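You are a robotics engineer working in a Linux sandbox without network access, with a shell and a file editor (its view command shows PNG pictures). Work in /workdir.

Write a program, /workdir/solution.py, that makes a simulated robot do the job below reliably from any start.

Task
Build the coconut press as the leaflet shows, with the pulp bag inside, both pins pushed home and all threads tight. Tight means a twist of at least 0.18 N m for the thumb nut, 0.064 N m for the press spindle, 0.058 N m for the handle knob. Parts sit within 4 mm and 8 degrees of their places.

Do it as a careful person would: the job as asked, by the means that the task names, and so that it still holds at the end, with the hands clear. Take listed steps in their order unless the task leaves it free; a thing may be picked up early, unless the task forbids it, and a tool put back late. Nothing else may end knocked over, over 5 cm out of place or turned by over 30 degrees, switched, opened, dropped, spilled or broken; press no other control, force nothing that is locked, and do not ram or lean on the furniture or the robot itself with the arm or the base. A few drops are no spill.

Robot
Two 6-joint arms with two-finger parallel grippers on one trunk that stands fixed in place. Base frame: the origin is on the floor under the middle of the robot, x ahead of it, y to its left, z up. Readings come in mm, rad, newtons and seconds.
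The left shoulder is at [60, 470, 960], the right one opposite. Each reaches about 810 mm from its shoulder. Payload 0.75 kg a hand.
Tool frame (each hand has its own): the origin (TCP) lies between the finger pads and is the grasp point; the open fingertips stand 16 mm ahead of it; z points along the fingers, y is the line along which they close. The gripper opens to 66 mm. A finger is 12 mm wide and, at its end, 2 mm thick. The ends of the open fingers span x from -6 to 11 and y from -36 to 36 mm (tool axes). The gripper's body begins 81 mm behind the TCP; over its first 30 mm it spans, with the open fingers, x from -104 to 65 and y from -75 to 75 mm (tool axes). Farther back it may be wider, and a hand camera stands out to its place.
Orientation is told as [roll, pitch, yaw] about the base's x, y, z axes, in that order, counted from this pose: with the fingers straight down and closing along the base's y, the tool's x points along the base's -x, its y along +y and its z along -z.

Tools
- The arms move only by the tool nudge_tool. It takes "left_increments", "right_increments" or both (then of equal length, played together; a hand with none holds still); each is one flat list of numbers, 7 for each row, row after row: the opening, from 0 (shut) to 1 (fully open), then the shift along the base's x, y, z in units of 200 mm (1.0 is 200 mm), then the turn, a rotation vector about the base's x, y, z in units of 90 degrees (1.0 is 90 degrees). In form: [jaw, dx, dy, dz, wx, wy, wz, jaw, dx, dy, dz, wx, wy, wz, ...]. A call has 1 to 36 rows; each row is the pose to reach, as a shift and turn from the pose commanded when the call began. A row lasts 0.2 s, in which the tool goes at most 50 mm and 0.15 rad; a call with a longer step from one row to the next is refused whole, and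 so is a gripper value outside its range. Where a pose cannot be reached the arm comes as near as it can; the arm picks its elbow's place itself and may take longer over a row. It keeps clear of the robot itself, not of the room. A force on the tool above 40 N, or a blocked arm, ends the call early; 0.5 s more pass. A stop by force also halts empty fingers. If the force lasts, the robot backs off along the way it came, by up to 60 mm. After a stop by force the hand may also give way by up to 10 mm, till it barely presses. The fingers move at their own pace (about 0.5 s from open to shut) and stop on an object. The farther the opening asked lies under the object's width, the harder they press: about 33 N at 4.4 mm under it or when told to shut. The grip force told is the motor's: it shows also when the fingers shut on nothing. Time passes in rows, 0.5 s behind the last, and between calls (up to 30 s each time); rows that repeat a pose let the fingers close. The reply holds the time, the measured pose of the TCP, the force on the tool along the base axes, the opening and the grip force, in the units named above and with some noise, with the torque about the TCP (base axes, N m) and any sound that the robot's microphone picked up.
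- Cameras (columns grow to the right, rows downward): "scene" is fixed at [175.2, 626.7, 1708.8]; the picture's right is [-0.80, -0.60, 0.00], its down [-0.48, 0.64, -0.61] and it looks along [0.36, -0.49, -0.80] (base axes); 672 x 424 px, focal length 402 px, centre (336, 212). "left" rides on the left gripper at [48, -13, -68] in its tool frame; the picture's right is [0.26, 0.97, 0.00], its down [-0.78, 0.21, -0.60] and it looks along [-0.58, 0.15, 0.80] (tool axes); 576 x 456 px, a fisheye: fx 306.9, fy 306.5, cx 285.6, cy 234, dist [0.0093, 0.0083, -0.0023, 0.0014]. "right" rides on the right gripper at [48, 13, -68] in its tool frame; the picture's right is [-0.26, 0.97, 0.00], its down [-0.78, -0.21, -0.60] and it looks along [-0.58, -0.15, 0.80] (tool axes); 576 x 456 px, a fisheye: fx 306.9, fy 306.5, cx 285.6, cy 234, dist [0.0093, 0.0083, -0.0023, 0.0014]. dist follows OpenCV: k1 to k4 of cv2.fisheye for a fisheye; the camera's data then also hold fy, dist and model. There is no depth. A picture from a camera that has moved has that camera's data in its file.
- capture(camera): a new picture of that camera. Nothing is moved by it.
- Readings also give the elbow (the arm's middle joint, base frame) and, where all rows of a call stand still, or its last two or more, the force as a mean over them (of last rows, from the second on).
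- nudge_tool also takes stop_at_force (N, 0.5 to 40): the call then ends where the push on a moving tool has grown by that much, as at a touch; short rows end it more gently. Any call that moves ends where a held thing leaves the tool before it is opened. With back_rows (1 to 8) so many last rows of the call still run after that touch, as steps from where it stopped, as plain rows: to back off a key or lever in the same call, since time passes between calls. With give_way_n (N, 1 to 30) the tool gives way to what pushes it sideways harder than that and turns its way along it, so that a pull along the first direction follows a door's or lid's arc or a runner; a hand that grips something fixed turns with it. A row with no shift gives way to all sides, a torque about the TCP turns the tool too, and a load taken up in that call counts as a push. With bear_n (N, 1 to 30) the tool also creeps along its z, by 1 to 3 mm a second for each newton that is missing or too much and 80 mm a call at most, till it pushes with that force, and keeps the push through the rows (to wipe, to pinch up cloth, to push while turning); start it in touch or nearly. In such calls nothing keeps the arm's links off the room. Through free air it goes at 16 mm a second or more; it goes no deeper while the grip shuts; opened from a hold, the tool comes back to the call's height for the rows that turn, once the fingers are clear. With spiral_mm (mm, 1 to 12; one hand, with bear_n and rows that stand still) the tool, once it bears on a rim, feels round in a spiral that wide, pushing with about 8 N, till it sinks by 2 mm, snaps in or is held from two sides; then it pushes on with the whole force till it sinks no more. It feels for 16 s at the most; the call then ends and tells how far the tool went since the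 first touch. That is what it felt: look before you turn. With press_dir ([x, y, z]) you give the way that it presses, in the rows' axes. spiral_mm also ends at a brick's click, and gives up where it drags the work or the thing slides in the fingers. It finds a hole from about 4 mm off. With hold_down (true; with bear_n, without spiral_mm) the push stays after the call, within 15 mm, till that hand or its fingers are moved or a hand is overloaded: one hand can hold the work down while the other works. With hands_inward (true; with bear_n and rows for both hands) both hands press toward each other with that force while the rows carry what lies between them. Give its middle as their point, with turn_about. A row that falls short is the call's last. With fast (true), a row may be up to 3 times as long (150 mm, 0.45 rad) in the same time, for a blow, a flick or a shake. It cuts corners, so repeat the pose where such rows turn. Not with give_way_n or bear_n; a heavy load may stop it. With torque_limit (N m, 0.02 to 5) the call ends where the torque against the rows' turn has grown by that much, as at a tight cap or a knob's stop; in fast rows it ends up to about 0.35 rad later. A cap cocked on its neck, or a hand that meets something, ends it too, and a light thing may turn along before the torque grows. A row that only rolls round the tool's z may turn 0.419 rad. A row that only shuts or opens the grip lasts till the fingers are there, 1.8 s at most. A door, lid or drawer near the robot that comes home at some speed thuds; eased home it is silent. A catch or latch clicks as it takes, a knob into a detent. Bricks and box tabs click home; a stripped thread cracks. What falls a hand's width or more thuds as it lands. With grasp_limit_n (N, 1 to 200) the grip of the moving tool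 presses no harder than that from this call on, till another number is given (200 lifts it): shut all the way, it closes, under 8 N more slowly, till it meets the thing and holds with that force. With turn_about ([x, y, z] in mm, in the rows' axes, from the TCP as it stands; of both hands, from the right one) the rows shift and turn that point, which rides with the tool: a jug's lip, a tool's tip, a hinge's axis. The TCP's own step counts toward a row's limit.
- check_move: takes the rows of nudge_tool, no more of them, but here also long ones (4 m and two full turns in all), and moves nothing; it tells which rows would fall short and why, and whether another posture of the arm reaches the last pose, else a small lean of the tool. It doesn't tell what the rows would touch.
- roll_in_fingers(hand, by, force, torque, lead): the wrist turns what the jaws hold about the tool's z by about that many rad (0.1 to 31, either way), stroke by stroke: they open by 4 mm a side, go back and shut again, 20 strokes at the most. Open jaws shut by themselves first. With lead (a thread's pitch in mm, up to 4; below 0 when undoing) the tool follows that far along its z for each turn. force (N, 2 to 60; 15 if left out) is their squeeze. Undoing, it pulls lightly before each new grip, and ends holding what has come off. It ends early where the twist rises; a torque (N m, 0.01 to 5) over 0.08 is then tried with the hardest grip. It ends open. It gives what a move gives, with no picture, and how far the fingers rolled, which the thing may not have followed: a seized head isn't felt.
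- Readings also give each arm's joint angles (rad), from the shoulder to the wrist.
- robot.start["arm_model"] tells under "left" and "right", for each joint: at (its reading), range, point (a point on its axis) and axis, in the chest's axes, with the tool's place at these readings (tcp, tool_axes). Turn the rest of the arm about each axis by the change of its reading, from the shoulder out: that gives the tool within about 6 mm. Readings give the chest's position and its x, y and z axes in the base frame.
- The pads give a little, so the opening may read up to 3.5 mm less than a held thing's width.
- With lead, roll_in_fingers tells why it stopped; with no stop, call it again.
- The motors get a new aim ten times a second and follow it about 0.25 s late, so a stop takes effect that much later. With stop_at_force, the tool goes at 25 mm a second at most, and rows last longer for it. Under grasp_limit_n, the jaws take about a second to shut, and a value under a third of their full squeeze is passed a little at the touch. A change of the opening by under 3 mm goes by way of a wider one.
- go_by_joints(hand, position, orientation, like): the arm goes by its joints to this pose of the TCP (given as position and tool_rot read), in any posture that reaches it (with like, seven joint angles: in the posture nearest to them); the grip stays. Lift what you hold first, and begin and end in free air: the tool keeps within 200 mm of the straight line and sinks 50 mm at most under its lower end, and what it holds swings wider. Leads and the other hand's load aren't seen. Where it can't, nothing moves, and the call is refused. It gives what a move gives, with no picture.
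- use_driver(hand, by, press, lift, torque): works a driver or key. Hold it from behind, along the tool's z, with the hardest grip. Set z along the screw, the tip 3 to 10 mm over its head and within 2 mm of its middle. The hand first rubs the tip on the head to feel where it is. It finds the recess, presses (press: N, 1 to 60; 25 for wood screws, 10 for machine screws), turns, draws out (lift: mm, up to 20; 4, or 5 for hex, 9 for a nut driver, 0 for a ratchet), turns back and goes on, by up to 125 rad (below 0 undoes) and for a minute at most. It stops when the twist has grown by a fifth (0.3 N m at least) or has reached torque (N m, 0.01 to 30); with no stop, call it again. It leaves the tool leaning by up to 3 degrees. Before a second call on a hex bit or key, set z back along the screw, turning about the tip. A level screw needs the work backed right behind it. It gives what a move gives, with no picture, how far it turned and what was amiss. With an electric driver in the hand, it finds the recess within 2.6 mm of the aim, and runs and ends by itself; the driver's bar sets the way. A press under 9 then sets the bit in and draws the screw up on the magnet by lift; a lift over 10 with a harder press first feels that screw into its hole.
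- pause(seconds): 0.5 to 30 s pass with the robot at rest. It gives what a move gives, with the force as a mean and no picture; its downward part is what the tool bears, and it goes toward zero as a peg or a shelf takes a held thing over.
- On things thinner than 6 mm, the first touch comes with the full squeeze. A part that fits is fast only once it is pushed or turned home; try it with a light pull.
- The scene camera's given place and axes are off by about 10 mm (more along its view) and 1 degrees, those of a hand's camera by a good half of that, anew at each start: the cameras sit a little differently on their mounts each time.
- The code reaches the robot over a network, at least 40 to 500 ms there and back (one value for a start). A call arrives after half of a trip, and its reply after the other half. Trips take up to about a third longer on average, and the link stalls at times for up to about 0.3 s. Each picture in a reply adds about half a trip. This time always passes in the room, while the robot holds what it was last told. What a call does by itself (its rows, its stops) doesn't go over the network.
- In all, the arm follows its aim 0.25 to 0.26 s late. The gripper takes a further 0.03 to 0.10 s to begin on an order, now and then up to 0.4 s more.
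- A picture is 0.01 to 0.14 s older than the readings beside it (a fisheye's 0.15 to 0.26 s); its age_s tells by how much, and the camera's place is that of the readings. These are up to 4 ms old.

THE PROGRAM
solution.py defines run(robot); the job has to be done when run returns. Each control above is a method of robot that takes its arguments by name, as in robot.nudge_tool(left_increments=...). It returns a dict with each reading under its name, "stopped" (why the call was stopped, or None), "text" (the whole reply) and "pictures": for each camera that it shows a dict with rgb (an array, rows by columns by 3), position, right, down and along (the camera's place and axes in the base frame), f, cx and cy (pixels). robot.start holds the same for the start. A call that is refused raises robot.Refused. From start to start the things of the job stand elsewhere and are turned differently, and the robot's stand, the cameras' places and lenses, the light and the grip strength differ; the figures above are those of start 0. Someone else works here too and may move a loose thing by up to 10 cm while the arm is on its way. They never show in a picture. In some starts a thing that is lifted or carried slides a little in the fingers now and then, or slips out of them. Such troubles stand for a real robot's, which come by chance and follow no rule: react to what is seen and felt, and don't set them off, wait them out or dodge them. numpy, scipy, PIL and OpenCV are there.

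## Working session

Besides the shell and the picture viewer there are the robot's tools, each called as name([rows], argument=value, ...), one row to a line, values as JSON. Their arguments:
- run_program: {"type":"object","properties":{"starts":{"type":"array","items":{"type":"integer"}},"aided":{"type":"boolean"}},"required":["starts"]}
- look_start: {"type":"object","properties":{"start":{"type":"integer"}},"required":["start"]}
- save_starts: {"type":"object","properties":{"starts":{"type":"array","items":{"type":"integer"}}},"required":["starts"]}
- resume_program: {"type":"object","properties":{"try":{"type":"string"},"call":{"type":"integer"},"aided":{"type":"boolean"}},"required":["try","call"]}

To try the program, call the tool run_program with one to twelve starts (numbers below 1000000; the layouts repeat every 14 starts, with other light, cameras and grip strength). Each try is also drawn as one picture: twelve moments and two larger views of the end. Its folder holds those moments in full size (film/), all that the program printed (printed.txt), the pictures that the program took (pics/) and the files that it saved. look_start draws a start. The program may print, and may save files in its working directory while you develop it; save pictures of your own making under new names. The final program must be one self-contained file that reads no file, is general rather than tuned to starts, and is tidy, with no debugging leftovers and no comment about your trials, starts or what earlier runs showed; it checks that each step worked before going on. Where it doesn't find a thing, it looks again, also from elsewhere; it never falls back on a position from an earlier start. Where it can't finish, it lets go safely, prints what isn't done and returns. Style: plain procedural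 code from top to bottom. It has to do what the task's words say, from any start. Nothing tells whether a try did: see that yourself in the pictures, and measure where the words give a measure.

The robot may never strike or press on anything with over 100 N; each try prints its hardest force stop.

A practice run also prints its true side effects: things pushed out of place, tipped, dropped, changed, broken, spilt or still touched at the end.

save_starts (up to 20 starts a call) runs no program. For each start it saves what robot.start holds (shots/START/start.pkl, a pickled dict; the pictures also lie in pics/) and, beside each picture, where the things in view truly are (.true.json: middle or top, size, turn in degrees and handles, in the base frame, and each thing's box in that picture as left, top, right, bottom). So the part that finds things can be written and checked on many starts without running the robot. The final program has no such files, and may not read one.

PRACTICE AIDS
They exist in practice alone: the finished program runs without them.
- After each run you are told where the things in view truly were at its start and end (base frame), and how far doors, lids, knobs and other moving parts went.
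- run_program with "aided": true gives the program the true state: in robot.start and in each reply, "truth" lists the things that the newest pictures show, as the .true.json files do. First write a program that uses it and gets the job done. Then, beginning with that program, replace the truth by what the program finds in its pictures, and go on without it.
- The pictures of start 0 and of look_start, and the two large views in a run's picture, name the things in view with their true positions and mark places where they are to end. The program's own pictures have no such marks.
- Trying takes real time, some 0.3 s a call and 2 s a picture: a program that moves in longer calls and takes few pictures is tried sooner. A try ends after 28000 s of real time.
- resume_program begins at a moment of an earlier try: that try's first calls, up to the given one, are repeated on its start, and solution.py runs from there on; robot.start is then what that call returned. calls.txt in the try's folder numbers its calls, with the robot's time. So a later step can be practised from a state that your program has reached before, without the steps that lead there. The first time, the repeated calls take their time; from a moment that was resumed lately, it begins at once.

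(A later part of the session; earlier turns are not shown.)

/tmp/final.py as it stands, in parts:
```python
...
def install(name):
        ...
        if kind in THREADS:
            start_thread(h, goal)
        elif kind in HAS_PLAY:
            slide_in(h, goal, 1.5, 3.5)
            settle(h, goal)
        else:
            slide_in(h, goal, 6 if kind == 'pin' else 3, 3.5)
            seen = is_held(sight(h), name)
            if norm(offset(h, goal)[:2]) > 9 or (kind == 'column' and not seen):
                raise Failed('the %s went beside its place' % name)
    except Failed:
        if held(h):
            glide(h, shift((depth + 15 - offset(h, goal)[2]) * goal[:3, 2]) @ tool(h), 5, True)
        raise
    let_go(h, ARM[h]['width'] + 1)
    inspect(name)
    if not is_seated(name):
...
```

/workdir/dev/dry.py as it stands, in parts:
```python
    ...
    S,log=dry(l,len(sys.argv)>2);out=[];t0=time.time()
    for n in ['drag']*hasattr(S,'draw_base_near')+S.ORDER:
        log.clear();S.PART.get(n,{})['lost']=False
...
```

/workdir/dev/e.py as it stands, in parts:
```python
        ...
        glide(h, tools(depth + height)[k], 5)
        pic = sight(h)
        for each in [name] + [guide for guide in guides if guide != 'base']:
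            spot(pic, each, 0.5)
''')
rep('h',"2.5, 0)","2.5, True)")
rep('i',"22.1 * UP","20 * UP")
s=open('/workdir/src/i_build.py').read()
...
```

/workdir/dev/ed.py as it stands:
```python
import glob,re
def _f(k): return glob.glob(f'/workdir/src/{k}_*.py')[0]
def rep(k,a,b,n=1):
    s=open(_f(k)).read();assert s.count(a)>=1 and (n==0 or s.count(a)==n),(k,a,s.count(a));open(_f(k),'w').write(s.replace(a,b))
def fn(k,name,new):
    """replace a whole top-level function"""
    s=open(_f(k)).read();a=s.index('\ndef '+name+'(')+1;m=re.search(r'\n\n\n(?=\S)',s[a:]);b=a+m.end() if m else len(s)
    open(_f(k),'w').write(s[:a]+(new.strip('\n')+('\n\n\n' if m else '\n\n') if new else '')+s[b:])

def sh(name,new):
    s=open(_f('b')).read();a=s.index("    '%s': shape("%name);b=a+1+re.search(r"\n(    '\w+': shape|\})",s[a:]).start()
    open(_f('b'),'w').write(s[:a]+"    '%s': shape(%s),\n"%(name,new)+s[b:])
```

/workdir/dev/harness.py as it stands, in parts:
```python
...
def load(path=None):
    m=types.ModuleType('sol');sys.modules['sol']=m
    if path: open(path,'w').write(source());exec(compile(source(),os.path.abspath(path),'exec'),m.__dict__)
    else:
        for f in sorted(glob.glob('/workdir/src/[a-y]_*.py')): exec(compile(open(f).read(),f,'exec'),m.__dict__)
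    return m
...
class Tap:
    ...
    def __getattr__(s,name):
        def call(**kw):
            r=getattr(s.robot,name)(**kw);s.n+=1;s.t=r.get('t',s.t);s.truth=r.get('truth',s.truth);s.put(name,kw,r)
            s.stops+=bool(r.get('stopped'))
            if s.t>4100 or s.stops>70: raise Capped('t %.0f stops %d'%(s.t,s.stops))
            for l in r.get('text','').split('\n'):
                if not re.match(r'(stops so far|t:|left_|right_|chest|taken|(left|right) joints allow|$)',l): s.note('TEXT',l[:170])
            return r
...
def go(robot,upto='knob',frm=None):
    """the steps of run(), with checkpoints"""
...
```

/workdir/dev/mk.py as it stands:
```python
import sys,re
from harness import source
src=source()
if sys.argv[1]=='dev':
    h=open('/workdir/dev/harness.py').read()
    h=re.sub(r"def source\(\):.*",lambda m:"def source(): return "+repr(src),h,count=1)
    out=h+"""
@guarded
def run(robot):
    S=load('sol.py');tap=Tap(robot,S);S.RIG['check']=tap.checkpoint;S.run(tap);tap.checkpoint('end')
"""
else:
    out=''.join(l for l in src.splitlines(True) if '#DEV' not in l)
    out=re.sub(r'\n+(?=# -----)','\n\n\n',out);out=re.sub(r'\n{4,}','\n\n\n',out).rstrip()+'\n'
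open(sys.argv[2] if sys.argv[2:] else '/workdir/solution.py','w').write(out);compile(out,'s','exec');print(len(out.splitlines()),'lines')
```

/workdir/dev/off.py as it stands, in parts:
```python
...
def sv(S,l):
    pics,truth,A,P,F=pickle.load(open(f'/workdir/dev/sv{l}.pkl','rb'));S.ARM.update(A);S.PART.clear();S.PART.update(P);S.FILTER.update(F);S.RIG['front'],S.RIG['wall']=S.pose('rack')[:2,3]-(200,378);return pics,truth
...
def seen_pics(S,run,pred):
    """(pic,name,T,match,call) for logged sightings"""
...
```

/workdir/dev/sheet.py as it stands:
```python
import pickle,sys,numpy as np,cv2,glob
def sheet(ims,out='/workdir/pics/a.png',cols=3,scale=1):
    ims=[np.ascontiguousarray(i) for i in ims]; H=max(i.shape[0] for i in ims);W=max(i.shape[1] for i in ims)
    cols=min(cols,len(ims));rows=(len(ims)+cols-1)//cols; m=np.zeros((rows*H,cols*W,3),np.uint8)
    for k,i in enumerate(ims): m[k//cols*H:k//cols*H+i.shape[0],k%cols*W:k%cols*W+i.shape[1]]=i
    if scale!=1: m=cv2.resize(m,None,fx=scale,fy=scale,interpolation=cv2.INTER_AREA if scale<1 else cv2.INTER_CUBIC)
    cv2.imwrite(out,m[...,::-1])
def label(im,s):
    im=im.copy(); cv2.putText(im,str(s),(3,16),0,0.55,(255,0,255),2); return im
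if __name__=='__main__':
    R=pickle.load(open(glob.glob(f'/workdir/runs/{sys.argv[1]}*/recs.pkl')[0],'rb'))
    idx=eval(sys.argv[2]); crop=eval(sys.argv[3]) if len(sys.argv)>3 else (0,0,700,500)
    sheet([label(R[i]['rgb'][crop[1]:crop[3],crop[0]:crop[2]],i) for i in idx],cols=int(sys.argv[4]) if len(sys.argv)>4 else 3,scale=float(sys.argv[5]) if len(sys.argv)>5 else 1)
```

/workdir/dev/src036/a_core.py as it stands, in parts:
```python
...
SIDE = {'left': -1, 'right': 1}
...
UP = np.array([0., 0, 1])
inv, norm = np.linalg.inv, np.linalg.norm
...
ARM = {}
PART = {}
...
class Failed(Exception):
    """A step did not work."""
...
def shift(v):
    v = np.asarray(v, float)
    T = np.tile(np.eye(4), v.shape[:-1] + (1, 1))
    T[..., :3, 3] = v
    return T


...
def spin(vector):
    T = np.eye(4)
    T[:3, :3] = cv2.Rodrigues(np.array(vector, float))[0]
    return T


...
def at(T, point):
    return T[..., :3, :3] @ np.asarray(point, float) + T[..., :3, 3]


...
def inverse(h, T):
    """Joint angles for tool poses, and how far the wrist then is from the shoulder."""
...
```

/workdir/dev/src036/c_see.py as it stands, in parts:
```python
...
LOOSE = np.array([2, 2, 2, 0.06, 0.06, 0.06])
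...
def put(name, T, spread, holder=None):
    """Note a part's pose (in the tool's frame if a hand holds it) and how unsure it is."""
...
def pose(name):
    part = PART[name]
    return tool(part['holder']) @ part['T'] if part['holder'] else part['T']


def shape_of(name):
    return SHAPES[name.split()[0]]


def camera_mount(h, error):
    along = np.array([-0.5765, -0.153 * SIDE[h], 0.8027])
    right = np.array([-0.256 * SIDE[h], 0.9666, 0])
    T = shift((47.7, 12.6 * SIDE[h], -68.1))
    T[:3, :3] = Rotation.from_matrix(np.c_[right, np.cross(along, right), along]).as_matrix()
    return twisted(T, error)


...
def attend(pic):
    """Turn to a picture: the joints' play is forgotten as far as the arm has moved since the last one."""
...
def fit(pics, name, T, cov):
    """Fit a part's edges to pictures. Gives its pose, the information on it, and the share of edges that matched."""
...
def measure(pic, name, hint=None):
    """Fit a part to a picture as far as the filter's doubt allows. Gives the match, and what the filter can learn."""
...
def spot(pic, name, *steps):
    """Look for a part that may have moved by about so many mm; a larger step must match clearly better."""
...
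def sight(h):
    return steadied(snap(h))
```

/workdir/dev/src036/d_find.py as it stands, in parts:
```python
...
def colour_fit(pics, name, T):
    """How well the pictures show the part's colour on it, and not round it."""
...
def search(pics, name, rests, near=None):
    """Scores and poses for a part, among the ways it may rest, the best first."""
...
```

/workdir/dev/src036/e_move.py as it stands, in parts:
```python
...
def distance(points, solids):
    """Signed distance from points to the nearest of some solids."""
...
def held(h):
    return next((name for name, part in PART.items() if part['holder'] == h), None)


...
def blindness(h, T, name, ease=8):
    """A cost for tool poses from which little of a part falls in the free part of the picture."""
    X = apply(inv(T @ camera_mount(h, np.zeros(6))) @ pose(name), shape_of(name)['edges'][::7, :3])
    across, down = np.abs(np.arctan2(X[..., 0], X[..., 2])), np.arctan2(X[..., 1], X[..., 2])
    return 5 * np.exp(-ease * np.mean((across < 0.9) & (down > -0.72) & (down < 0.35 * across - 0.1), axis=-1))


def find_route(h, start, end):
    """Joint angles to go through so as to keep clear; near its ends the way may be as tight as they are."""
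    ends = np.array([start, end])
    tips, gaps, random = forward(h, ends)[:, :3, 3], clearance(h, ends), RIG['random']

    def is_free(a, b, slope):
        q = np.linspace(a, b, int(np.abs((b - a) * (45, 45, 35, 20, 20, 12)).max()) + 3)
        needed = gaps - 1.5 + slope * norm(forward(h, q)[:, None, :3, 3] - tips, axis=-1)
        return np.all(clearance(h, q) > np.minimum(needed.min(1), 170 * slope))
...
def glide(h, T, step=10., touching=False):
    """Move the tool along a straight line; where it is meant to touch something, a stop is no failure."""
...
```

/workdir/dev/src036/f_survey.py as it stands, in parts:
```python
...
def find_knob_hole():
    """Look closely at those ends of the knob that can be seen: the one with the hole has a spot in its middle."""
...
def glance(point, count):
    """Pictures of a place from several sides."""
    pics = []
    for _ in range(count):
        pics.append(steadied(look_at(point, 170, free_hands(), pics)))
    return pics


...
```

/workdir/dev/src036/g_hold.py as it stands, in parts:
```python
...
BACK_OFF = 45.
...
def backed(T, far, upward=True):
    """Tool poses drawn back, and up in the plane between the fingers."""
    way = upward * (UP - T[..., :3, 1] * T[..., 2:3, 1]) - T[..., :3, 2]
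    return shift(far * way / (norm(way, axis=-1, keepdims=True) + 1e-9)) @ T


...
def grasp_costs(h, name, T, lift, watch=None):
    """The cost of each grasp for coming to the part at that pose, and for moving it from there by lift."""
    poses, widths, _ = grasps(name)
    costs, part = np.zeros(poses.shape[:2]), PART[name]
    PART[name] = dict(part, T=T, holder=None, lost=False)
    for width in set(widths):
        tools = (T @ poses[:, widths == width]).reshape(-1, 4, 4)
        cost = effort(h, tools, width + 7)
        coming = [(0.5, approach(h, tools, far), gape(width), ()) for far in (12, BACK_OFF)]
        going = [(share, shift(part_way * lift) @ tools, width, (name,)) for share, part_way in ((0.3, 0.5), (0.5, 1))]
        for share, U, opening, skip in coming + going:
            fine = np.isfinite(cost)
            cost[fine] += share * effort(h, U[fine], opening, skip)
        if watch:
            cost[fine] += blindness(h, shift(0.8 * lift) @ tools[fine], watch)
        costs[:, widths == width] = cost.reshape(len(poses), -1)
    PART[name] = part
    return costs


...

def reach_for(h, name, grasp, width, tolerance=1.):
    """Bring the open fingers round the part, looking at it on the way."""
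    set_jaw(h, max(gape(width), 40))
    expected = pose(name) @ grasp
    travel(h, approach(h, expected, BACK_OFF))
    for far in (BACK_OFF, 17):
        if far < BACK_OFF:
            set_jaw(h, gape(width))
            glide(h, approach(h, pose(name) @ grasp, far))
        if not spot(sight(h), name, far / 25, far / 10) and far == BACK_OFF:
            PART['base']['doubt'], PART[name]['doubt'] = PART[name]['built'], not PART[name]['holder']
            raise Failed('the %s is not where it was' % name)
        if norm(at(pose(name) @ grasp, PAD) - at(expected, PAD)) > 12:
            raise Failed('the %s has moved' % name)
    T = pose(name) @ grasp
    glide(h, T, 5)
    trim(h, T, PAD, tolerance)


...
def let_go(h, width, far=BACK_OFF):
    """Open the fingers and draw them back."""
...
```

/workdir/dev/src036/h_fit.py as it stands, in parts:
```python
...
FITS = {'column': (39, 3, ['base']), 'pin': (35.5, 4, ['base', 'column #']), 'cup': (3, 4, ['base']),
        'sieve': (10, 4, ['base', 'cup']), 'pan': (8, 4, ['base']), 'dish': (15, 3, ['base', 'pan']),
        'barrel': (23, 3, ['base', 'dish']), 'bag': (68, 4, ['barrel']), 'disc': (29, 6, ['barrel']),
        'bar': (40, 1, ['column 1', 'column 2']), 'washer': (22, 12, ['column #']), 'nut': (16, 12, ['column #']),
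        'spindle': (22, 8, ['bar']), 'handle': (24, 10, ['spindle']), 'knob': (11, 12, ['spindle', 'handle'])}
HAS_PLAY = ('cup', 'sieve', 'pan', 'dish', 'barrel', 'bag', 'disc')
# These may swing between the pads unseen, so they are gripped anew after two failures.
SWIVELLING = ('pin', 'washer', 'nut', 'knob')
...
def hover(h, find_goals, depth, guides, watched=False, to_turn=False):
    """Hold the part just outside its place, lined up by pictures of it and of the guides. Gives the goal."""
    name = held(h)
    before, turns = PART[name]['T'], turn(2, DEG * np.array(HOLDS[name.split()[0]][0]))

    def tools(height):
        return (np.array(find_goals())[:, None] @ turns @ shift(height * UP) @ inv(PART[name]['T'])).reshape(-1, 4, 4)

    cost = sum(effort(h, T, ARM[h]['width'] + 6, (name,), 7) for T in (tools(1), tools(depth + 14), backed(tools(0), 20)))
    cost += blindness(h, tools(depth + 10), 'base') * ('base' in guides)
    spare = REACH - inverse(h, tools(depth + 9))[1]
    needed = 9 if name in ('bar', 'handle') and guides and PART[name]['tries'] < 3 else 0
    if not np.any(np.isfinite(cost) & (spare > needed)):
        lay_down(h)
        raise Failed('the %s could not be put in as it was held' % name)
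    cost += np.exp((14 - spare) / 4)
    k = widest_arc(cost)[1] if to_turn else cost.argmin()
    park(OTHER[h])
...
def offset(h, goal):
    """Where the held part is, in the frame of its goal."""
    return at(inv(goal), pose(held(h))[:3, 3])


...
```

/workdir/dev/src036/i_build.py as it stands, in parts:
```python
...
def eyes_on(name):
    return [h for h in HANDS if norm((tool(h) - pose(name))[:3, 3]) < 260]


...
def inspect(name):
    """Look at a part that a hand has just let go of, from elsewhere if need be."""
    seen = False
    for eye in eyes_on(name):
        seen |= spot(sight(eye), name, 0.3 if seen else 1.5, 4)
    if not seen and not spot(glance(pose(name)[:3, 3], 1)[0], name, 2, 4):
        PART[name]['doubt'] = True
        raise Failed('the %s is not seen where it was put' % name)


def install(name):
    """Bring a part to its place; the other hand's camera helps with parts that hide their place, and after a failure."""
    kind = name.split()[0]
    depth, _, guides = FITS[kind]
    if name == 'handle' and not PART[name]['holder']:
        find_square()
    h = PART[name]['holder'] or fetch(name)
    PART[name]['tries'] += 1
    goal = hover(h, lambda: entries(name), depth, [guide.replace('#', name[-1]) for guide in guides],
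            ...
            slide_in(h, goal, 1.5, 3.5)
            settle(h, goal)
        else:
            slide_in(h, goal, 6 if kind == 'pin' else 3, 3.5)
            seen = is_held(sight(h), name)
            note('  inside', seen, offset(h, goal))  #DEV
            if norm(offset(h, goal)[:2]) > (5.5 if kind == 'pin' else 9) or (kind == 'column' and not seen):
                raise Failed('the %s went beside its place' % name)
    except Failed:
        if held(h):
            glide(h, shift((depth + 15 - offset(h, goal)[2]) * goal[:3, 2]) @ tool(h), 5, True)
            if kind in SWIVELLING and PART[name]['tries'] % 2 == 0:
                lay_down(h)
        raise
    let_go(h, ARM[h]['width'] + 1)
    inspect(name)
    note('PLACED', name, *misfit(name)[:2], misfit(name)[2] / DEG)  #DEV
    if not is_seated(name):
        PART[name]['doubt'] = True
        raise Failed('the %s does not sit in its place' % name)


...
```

View /workdir/pics/k.png

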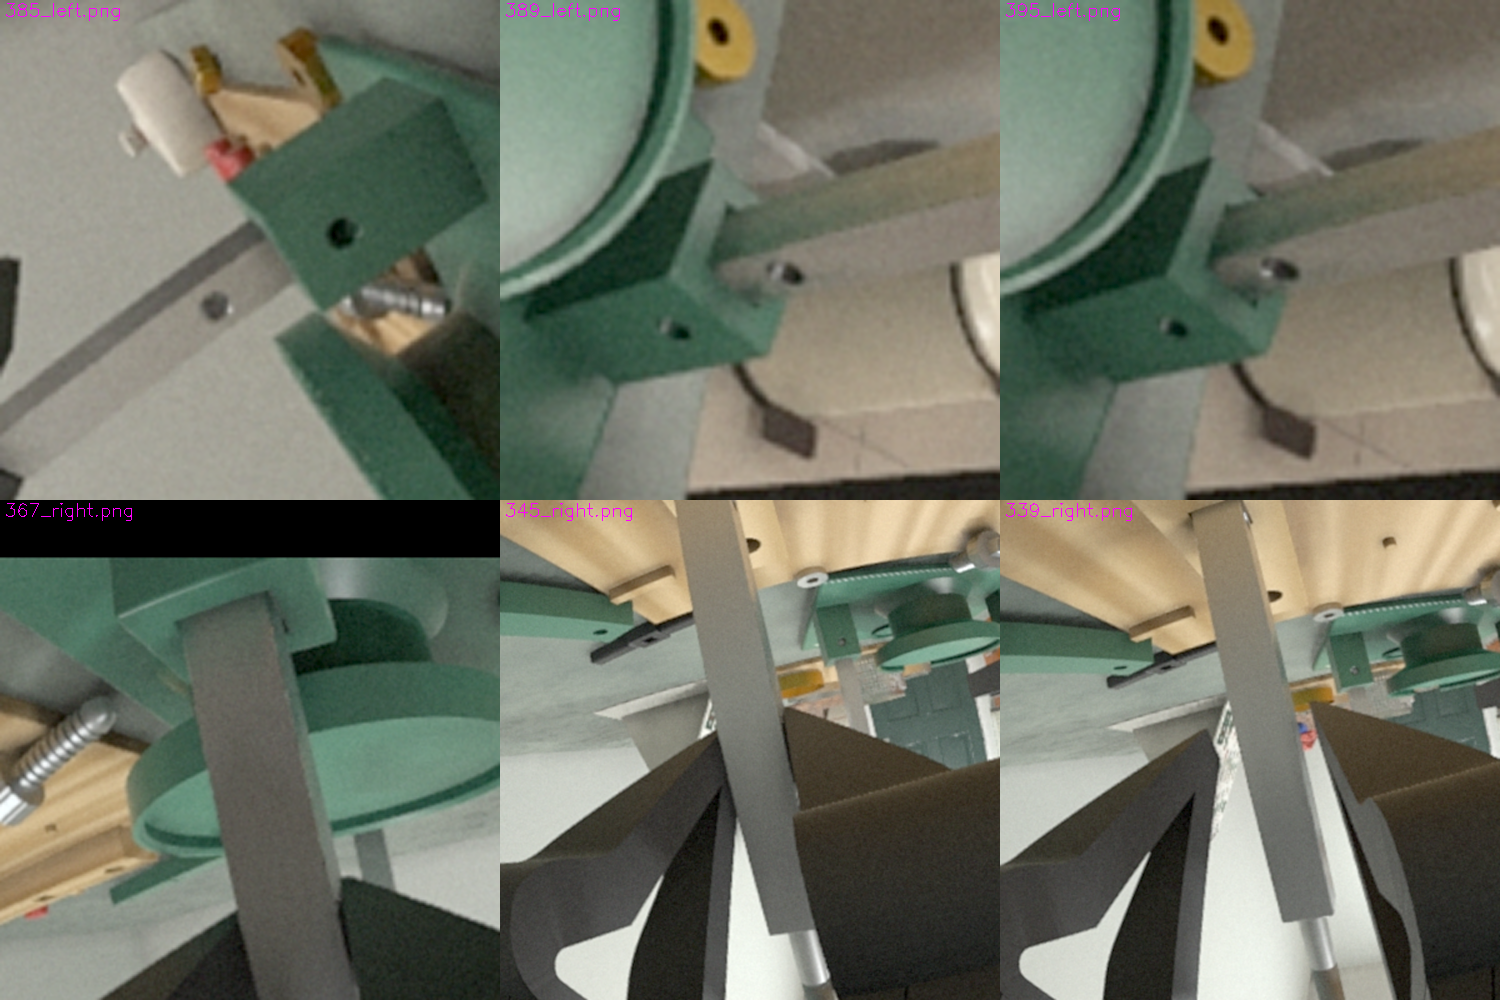

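```bash
cd /workdir/dev; python - <<'E'
from ed import *
rep('e','def find_route(h, start, end):','''def cramp(h, T, name):
    """Cup and sieve stand lower than the base's platform: a cost for tool poses that bring the camera down near that."""
    camera = at(inv(pose('base')) @ T, (51, 14 * SIDE[h], -79))
    return (name in ('cup', 'sieve')) * np.maximum(38 - distance(camera, shape_of('base')['solids']), 0)


def find_route(h, start, end):''')
rep('g',"cost[fine] += blindness(h, shift(0.8 * lift) @ tools[fine], watch)","cost[fine] += blindness(h, shift(0.8 * lift) @ tools[fine], watch) + cramp(h, tools[fine], name)")
rep('h',"cost += blindness(h, tools(depth + 10), 'base') * ('base' in guides)","cost += (blindness(h, tools(depth + 10), 'base') + cramp(h, tools(0), name)) * ('base' in guides)")
rep('i','''    except Failed:
        if held(h):
            glide(h, shift((depth + 15''','''    except Failed:
        if held(h) and may_be_home(h, goal):
            let_go(h, ARM[h]['width'] + 1)
            PART[name]['doubt'] = True
        elif held(h):
            glide(h, shift((depth + 15''')
rep('i','def install(name):','''def may_be_home(h, goal):
    """Whether a part has stuck again deep in its place. It may have slid in the fingers, and will stand if let go."""
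    name = held(h)
    kind, off = name.split()[0], offset(h, goal)
    return (kind in ('column', *HAS_PLAY) and PART[name]['tries'] > 1
            and norm(off[:2]) < 4 and off[2] < max(0.62 * FITS[kind][0], 10))


def install(name):''')
rep('i','''    seen = False
    for eye in eyes_on(name):
        seen |= spot(sight(eye), name, 0.3 if seen else 1.5, 4)
    if not seen and not spot(glance(pose(name)[:3, 3], 1)[0], name, 2, 4):
''','''    def shows(pic, *steps):
        return spot(pic, name, *steps) and (name.split()[0] not in ('pin', 'knob') or colour_fit([pic], name, pose(name)) > 0.15)

    seen = False
    for eye in eyes_on(name):
        seen |= shows(sight(eye), 0.3 if seen else 1.5, 4)
    if not seen and not shows(glance(pose(name)[:3, 3], 1)[0], 2, 4):
''')
E
(timeout 200 python dry.py "[13,9,8,2]" > /tmp/dry1.txt 2>&1 &)
cat > t_knob.py <<'E'
from off import *
import json,glob
S=load();sv(S,2)
for n in list(S.PART):
    if n not in('rack','board','base'): del S.PART[n]
def png(run,f,w=66):
    h=f.split('_')[1];p=json.load(open(f'/workdir/runs/{run}/pics/{f}.json'));T=S.shift(p['position']);T[:3,:3]=S.Rotation.from_matrix(np.c_[p['right'],p['down'],p['along']]).as_matrix()
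    p.update(hand=h,width=w,read=S.inverse(h,T@S.inv(S.camera_mount(h,np.zeros(6))))[0],rgb=cv2.GaussianBlur(cv2.imread(f'/workdir/runs/{run}/pics/{f}.png')[...,::-1].copy(),(0,0),.6));p['other arm']=(np.zeros((1,1,3)),np.ones(1));S.attend(p);return p
def cov(a): return np.diag([2.5,2.5,3,a,a,a])**2
for n in S.PART: S.PART[n]['lost']=True
for f,far in (('1666_right',45),('1669_right',17)):
    p=png('036_start128',f,40 if far>20 else 37);G=S.backed(p['tool'],-far)
    best=max((S.fit([p],'knob',S.shift(S.at(G,S.PAD)+(x,y,z)),cov(.04))[::-1] for x in(-5,0,5) for y in(-5,0,5) for z in(-12,-6)),key=lambda r:r[0]);U=best[2];c=S.at(U,8*S.UP)
    print(f,'upright',round(best[0],2),U[:3,3].round(),[(a,round(S.fit([p],'knob',S.shift(c)@S.spin(a*S.DEG*G[:3,1])@S.shift(-8*S.UP),cov(.04))[2],2)) for a in(-90,-63,-50,-35,35,50,63,90)])
for run in sorted(glob.glob('/workdir/runs/035_*')):
    r=run.split('/')[-1]
    log=open(glob.glob(run+'/log*')[0]).read().split('\n');placed=[int(l.split()[0]) for l in log if re.search('PLACED (pin|knob)|TIGHT knob',l)];grips=[int(l.split()[0]) for l in log if re.search('grip (knob|nut)',l)]
    L=seen_pics(S,r,lambda s:(s[1][:3] in('pin','kno') and any(0<=n-s[0]<3 for n in placed)) or (s[1][:3] in('kno','nut') and s[3][2,2]<.95 and any(0<n-s[0]<12 for n in grips)));a=[];b=[]
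    for p,name,T,m,n in L:
        p['other arm']=(np.zeros((1,1,3)),np.ones(1))
        if any(0<=k-n<3 for k in placed): a.append('%s%d:%.2f/%.2f'%(name[0],n,m,S.colour_fit([p],name,T)))
        else: b.append('%s%d t%d:%.2f/%.2f'%(name[0],n,np.arccos(T[2,2])/S.DEG,m,S.fit([p],name,S.shift(S.at(T,8*S.UP)-8*S.UP),cov(.04))[2]))
    print(r,*a,'|',*b,flush=True)
E
timeout 100 python t_knob.py; cat /tmp/dry1.txt
```

```text
1666_right upright 0.86 [ 314. -332.  743.] [(-90, np.float64(0.54)), (-63, np.float64(0.67)), (-50, np.float64(0.76)), (-35, np.float64(0.71)), (35, np.float64(0.55)), (50, np.float64(0.49)), (63, np.float64(0.55)), (90, np.float64(0.6))]
1669_right upright 0.85 [ 309. -326.  739.] [(-90, np.float64(0.58)), (-63, np.float64(0.64)), (-50, np.float64(0.75)), (-35, np.float64(0.62)), (35, np.float64(0.54)), (50, np.float64(0.61)), (63, np.float64(0.62)), (90, np.float64(0.65))]
035_start112 |
035_start113 p517:0.45/0.00 p517:0.57/0.00 p518:0.50/0.00 p518:0.60/0.00 p645:0.50/0.00 p645:0.45/0.00 p646:0.39/0.00 p646:0.40/0.00 p757:0.48/0.00 p757:0.31/0.00 p758:0.52/0.00 p758:0.56/-0.03 | k177 t32:0.82/0.76 k180 t31:0.92/0.63
035_start114 |
035_start115 p361:0.60/0.82 p361:0.63/0.84 p362:0.77/0.83 p421:0.93/0.73 p422:0.62/0.78 p422:0.76/0.64 k1318:0.80/0.85 k1319:0.65/0.93 k1319:0.73/0.92 k1531:0.81/0.93 |
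035_start116 p335:0.79/0.85 p336:0.87/0.63 p408:0.93/0.88 p409:0.43/0.01 p409:0.79/0.00 k1361:0.83/0.72 k1362:0.58/0.91 k1362:0.80/0.93 k1486:0.75/0.93 |
035_start117 p349:0.81/0.69 p350:0.72/0.85 p395:0.95/0.64 k1341:0.76/0.65 k1342:0.64/0.93 k1342:0.76/0.93 k1456:0.78/0.79 |
035_start118 p422:0.87/0.15 p423:0.90/0.76 p460:0.89/0.52 p461:0.77/0.79 k1399:0.81/0.88 k1400:0.84/0.90 k1512:0.76/0.93 |
035_start119 p351:0.87/0.81 p352:0.79/0.76 p400:0.60/0.89 p400:0.58/0.86 p401:0.88/0.85 k1304:0.68/0.59 k1304:0.75/0.59 k1305:0.57/0.93 k1305:0.84/0.93 k1457:0.76/0.93 |
035_start120 p353:0.93/0.69 p354:0.96/0.36 p406:0.76/0.85 p407:0.92/0.54 k1459:0.67/0.54 k1459:0.73/0.54 k1460:0.75/0.93 k1587:0.79/0.82 |
035_start122 p372:0.73/0.77 p373:0.87/0.72 p423:0.92/0.83 p424:0.80/0.85 | n1087 t27:1.00/0.53 n1089 t28:0.77/0.56
035_start123 p356:1.00/0.45 p357:0.82/0.84 p407:0.88/0.30 p408:0.89/0.61 k1539:0.83/0.89 k1540:0.77/0.90 k1696:0.73/0.91 | k1494 t34:0.64/0.55 k1494 t29:0.68/0.54 k1497 t34:0.83/0.67
035_start124 p336:0.76/0.46 p337:0.75/0.81 p380:0.76/0.84 p381:0.90/0.52 k1241:0.83/0.90 k1242:0.74/0.91 k1350:0.77/0.71 |
```

```bash
cd /workdir/dev; cat /tmp/dry1.txt; python - <<'E'
from ed import *
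rep('g','def reach_for(h, name, grasp, width, tolerance=1.):','''def check_knob_lean(pic):
    """From afar the knob may seem to lean; a plan for it is void if a close picture shows that it stands on end."""
    if -0.5 < pose('knob')[2, 2] < 0.9 and not PART['knob']['holder']:
        upright = shift(at(pose('knob'), 8 * UP) - 8 * UP)
        T, _, match = fit([pic], 'knob', upright, np.diag([2.5, 2.5, 3, 0.04, 0.04, 0.04]) ** 2)
        if match > max(measure(pic, 'knob')[0] + 0.05, 0.75):
            put('knob', T, LOOSE)
            find_knob_hole()
            raise Failed('the knob does not lie as it seemed')


def reach_for(h, name, grasp, width, tolerance=1.):''')
rep('g','''        if not spot(sight(h), name, far / 25, far / 10) and far == BACK_OFF:
''','''        pic = sight(h)
        seen = spot(pic, name, far / 25, far / 10)
        if name == 'knob':
            check_knob_lean(pic)
        if not seen and far == BACK_OFF:
''')
E
for r in ../runs/035_*; do grep -hE "inside|PLACED pin|FAILED the pin" $r/log* | grep -B1 -E "PLACED pin|beside" | grep -v '^--' | grep -B1 pin | grep inside | awk '{printf "%s ", $4}'; echo -n "| "; done; echo; grep -n "^def put" -A16 ../src/*.py; grep -n "^def measure" -A22 ../src/c_see.py; grep -n "def guarded" -A14 harness.py; grep -n "class Capped" harness.py; sed -i "s/+S.ORDER:/+S.ORDER[:int(os.environ.get('N',99))]:/" dry.py; (N=6 timeout 70 python dry.py "[0,1,3,4,5]" > /tmp/dry2.txt 2>&1 &) ; N=6 timeout 70 python -u dry.py "[6,7,10,11,12]"; sleep 3; cat /tmp/dry2.txt /tmp/dry1.txt
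```

```text
| True True True True | | True True | True True | True True | True True | True True | True True | True True | True True | True True | 
../src/c_see.py:7:def put(name, T, spread, holder=None):
../src/c_see.py-8-    """Note a part's pose (in the tool's frame if a hand holds it) and how unsure it is."""
../src/c_see.py-9-    if name not in PART:
../src/c_see.py-10-        count = len(FILTER['x'])
../src/c_see.py-11-        FILTER.update(x=np.pad(FILTER['x'], (0, 6)), cov=np.pad(FILTER['cov'], (0, 6)))
../src/c_see.py-12-        PART[name] = dict(slot=np.arange(count, count + 6), built=False, tries=0, moves=0, slack=0.)
../src/c_see.py-13-    part = PART[name]
../src/c_see.py-14-    part.update(T=T, holder=holder, lost=False, doubt=False)
../src/c_see.py-15-    FILTER['cov'][part['slot']] = FILTER['cov'][:, part['slot']] = 0
../src/c_see.py-16-    loosen(name, spread)
../src/c_see.py-17-
../src/c_see.py-18-
../src/c_see.py-19-def tie(name, T, spread):
../src/c_see.py-20-    """Note that a part stands at this pose on the base, and shares the doubt about the base."""
../src/c_see.py-21-    put(name, T, np.zeros(6))
../src/c_see.py-22-    cov, slot, base = FILTER['cov'], PART[name]['slot'], PART['base']['slot']
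../src/c_see.py-23-    link = lever((T - pose('base'))[:3, 3])
264:def measure(pic, name, hint=None):
265-    """Fit a part to a picture as far as the filter's doubt allows. Gives the match, and what the filter can learn."""
266-    h, cov = pic['hand'], FILTER['cov']
267-    holder = h if name == 'fingers' else PART[name]['holder']
268-    q = {h: pic['read'] + joint_error(h), OTHER[h]: joints(OTHER[h])}
269-    carrier = forward(holder, q[holder]) if holder else np.eye(4)
270-    T = carrier if name == 'fingers' else carrier @ PART[name]['T']
271-    J = np.zeros((6, len(cov)))
272-    J[:, ARM[h]['slot'][:6]] = -lever(T[:3, 3] - pic['camera'][:3, 3]) @ np.kron(np.eye(2), pic['tool'][:3, :3])
273-    J[:, ARM[h]['slot'][6:]] = -np.tile(jacobian(h, q[h], T[:3, 3]), 2)
274-    if holder:
275-        J[:, ARM[holder]['slot'][6:]] += np.tile(jacobian(holder, q[holder], T[:3, 3]), 2)
276-    if name != 'fingers':
277-        J[:, PART[name]['slot']] = np.kron(np.eye(2), carrier[:3, :3])
278-    expected = J @ cov @ J.T + np.diag(np.repeat([0.1, 0.0005], 3) ** 2)
279-    found, information, match = fit([pic], name, T if hint is None else pic['camera'] @ hint, expected)
280-    twist = twist_between(T, found)
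281-    surprise = twist @ np.linalg.solve(expected, twist)
282-    note('  saw', name, match, 'chi %.0f' % surprise, twist[:3], twist[3:] / DEG, seen=(pic, name, found, match))  #DEV
283-    if not match or surprise > 50:
284-        return 0., None, None
285-    gain = cov @ J.T @ inv(expected)
286-    return match, gain @ twist, cov - gain @ (expected - inv(inv(expected) + information)) @ gain.T
84:def guarded(f):
85-    def run(robot):
86-        try: f(robot)
87-        except (Exception,Capped) as e: print(short(e))
88-    return run
89-
90-def go(robot,upto='knob',frm=None):
91-    """the steps of run(), with checkpoints"""
92-    frm=whence(robot);S,tap=begin(robot,*(frm or ()));S.RIG['check']=tap.checkpoint
93-    for p in S.PART.values(): p.setdefault('tries',0)
94-    if os.path.exists('/workdir/dev/hook.py'): exec(open('/workdir/dev/hook.py').read(),S.__dict__)
95-    if not frm: S.persist(S.take_stock)
96-    if not S.RIG.get('drawn'): tap.checkpoint('drag');S.persist(S.draw_base_near);S.RIG['drawn']=1
97-    for n in S.ORDER[:S.ORDER.index(upto)+1]:
98-        if not S.PART[n].get('tight' if n.split()[0] in S.THREADS else 'built'):
14:class Capped(BaseException): pass
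6 [388 -35]-3>-5 x2['washer 1', 'spindle'] colu1:p4 colu2:p2 pin1:p4 pin2:p4 cup:p5 siev:p3 17
7 [415   2]-90>-88 x3['sieve'] colu1:h6 colu2:p2 pin1:p5 pin2:p2 cup:p2 siev:p2 13
10 [410  10]-91>-89 x3['sieve', 'bag', 'nut 2'] colu1:h6 colu2:p2 pin1:p5 pin2:p2 cup:p2 siev:p2 16
11 [480   7]-12>0 x3[] colu1:h8 colu2:p3 pin1:p4 pin2:p2 cup:h8 siev:p5 12
```

```bash
cd /workdir/dev; cat /tmp/dry1.txt; pgrep -af dry.py; grep -hE "PLAN (cup|sieve)|grasp (cup|sieve)" ../runs/035_start123/log* ../runs/035_start112/log* ../runs/035_start118/log* | head -20; (N=6 timeout 60 python -u dry.py "[9,0]" v 2>&1 | grep -E "^[0-9]+ \[|PLAN (cup|sieve)|grasp (cup|sieve)" | cut -c1-200 > /tmp/dry2.txt &) ; N=6 timeout 60 python -u dry.py "[13,11]" v | grep -E "^[0-9]+ \[|PLAN (cup|sieve)|grasp (cup|sieve)" | cut -c1-200 | awk '!/^grasp/||c++<3{print} /PLAN/{c=0}'; sleep 2; awk '!/^grasp/||c++<3{print} /PLAN/{c=0}' /tmp/dry2.txt; cat /tmp/dry1.txt
```

```text
14767 timeout 200 python dry.py [13,9,8,2]
408 984 grasp cup [('left', 9.8, 30), ('right', inf, 70)]
408 984 PLAN cup 7.57 hand_over
454 1081 grasp sieve [('left', 5.1, 35), ('right', inf, 70)]
454 1081 PLAN sieve 5.08 pick
461 1084 grasp cup [('left', 4.9, 30), ('right', inf, 70)]
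461 1084 PLAN cup 4.86 pick
504 1174 grasp sieve [('left', 4.6, 30), ('right', 2.8, 10)]
504 1174 PLAN sieve 2.75 pick
grasp sieve [('left', 1.5, 0), ('right', 2.2, 20)]
grasp sieve [('left', 1.5, 0), ('right', inf, 70)]
grasp sieve [('left', 1.5, 0), ('right', 4.0, 40)]
PLAN cup 4.34 carry
grasp cup [('left', 8.8, 40), ('right', 2.1, 15)]
PLAN cup 2.13 pick
grasp sieve [('left', 5.0, 30), ('right', 4.2, 35)]
PLAN sieve 4.25 pick
13 [390 -56]0>0 x3['sieve', 'nut 2'] colu1:p3 colu2:p2 pin1:p3 pin2:p4 cup:c4p2 siev:p4 21
grasp cup [('left', 11.8, 30), ('right', inf, 70)]
grasp cup [('left', inf, 70), ('right', inf, 70)]
grasp cup [('left', inf, 70), ('right', inf, 70)]
PLAN cup 8.38 hand_over
grasp sieve [('left', 5.0, 40), ('right', inf, 70)]
PLAN sieve 5.02 pick
11 [480   7]-12>0 x3[] colu1:h8 colu2:p3 pin1:p4 pin2:p2 cup:h8 siev:p5 8
grasp cup [('left', 3.9, 25), ('right', inf, 70)]
PLAN cup 3.92 pick
grasp sieve [('left', 3.7, 25), ('right', 4.9, 30)]
PLAN sieve 3.69 pick
9 [432  15]3>0 x2['nut 1', 'knob'] colu1:h6 colu2:p2 pin1:p3 pin2:p3 cup:p4 siev:p4 12
grasp cup [('left', 13.7, 45), ('right', inf, 70)]
PLAN cup 7.58 hand_over
grasp sieve [('left', 5.2, 30), ('right', inf, 70)]
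PLAN sieve 5.25 pick
0 [490  16]6>7 x2['bag', 'washer 2', 'knob'] colu1:h6 colu2:p3 pin1:p5 pin2:p2 cup:h8 siev:p5 10
13 [390 -56]0>0 x3['sieve', 'nut 2'] colu1:p3 colu2:p2 pin1:p3 pin2:p4 cup:c4p2 siev:p4 pan:p2 dish:p2 barr:p1 bag:p1 disc:p2 Dbar:p4 wash1:p4 wash2:p3 nut1:p3/r40,120 nut2:p2/r0,300 spin:p1/r25,165^593T, _, match = fit([pic hand:p3 knob:p2/r20,135 30
9 [432  15]3>0 x2['nut 1', 'knob'] colu1:h6 colu2:p2 pin1:p3 pin2:p3 cup:p4 siev:p4 pan:p2 dish:p2 barr:p1 bag:p2 disc:p1 Dbar:p5 wash1:p5 wash2:p3 nut1:p4/l35,90 nut2:p2/l0,300 spin:p2/l25,150^595travel(h, approach(h,  hand:p3 knob:p3/l25,135 25
8 [440  11]-178>173 x2['sieve'] colu1:p4 colu2:p2 pin1:h7 pin2:p3 cup:p2 siev:p2 pan:p2 dish:p2 barr:p2 bag:p1 disc:p2 DDDbar:p5 wash1:p4 wash2:p3 nut1:p3/r40,90 nut2:p2/r0,300 spin:p2/r35,135 hand:p7 knob:p3/r35,120 32
2 [409   8]-87>-89 x3['bag'] colu1:p2 colu2:h5 pin1:p2 pin2:p5 cup:p2 siev:p2 pan:p2 dish:p2 barr:p2 bag:p2 disc:p2 bar:p3 wash1:p5 wash2:p9 nut1:p2/r0,300 nut2:p6/l0,300 spin:p2/l30,105 hand:p3 knob:p3/l35,105 21
```

```bash
cd /workdir/dev; python - <<'E'
from ed import *
rep('i',"or (kind == 'column' and not seen):","or (kind in ('column', 'pin') and not seen):")
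rep('i',"if kind in SWIVELLING and PART[name]['tries'] % 2 == 0:","if PART[name]['tries'] % (2 if kind in SWIVELLING else 4) == 0:")
rep('h',"so they are gripped anew after two failures.","so they are gripped anew after two failures, the others after four.")
import time,calendar
t=list(time.gmtime());t[3:6]=23,36,0;a=calendar.timegm(tuple(t))
s=open('harness.py').read().replace("if s.t>4100 or s.stops>70:",f"if {a}<time.time()<{a+900} or s.stops>70:");open('harness.py','w').write(s);print(a-time.time())
E
cat > t2.py <<'E'
exec(open('t_knob.py').read().split("for f,far in")[0])
for f,c in(('1666_right',(314,-332,751)),('1669_right',(309,-326,747))):
    p=png('036_start128',f,40);S.ARM['right']['read']=p['read'];S.find_knob_hole=lambda:0
    for a in (-63,-50,-90):
        S.put('knob',S.shift(c)@S.spin(a*S.DEG*p['tool'][:3,1])@S.shift(-8*S.UP),S.LOOSE)
        try: S.spot(p,'knob',1.8,4.5);S.check_knob_lean(p);print(f,a,'kept',S.pose('knob')[2,2])
        except S.Failed as e: print(f,a,e,S.pose('knob')[:3,2:].T.round(2).tolist())
E
python t2.py; python mk.py final /workdir/dev/final.py; python -m pyflakes final.py 2>&1 | head; python mk.py dev
```

```text
5854.172360897064
1666_right -63 the knob does not lie as it seemed [[-0.01, -0.01, 1.0], [314.28, -332.5, 743.49]]
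1666_right -50 the knob does not lie as it seemed [[-0.01, -0.0, 1.0], [314.6, -332.62, 743.59]]
1666_right -90 the knob does not lie as it seemed [[-0.02, -0.01, 1.0], [314.52, -332.49, 743.57]]
1669_right -63 kept 0.6055378081666499
1669_right -50 kept 0.640746397280451
1669_right -90 the knob does not lie as it seemed [[-0.01, 0.0, 1.0], [309.1, -326.26, 738.46]]
2410 lines
python3.13: No module named pyflakes
114 lines
```

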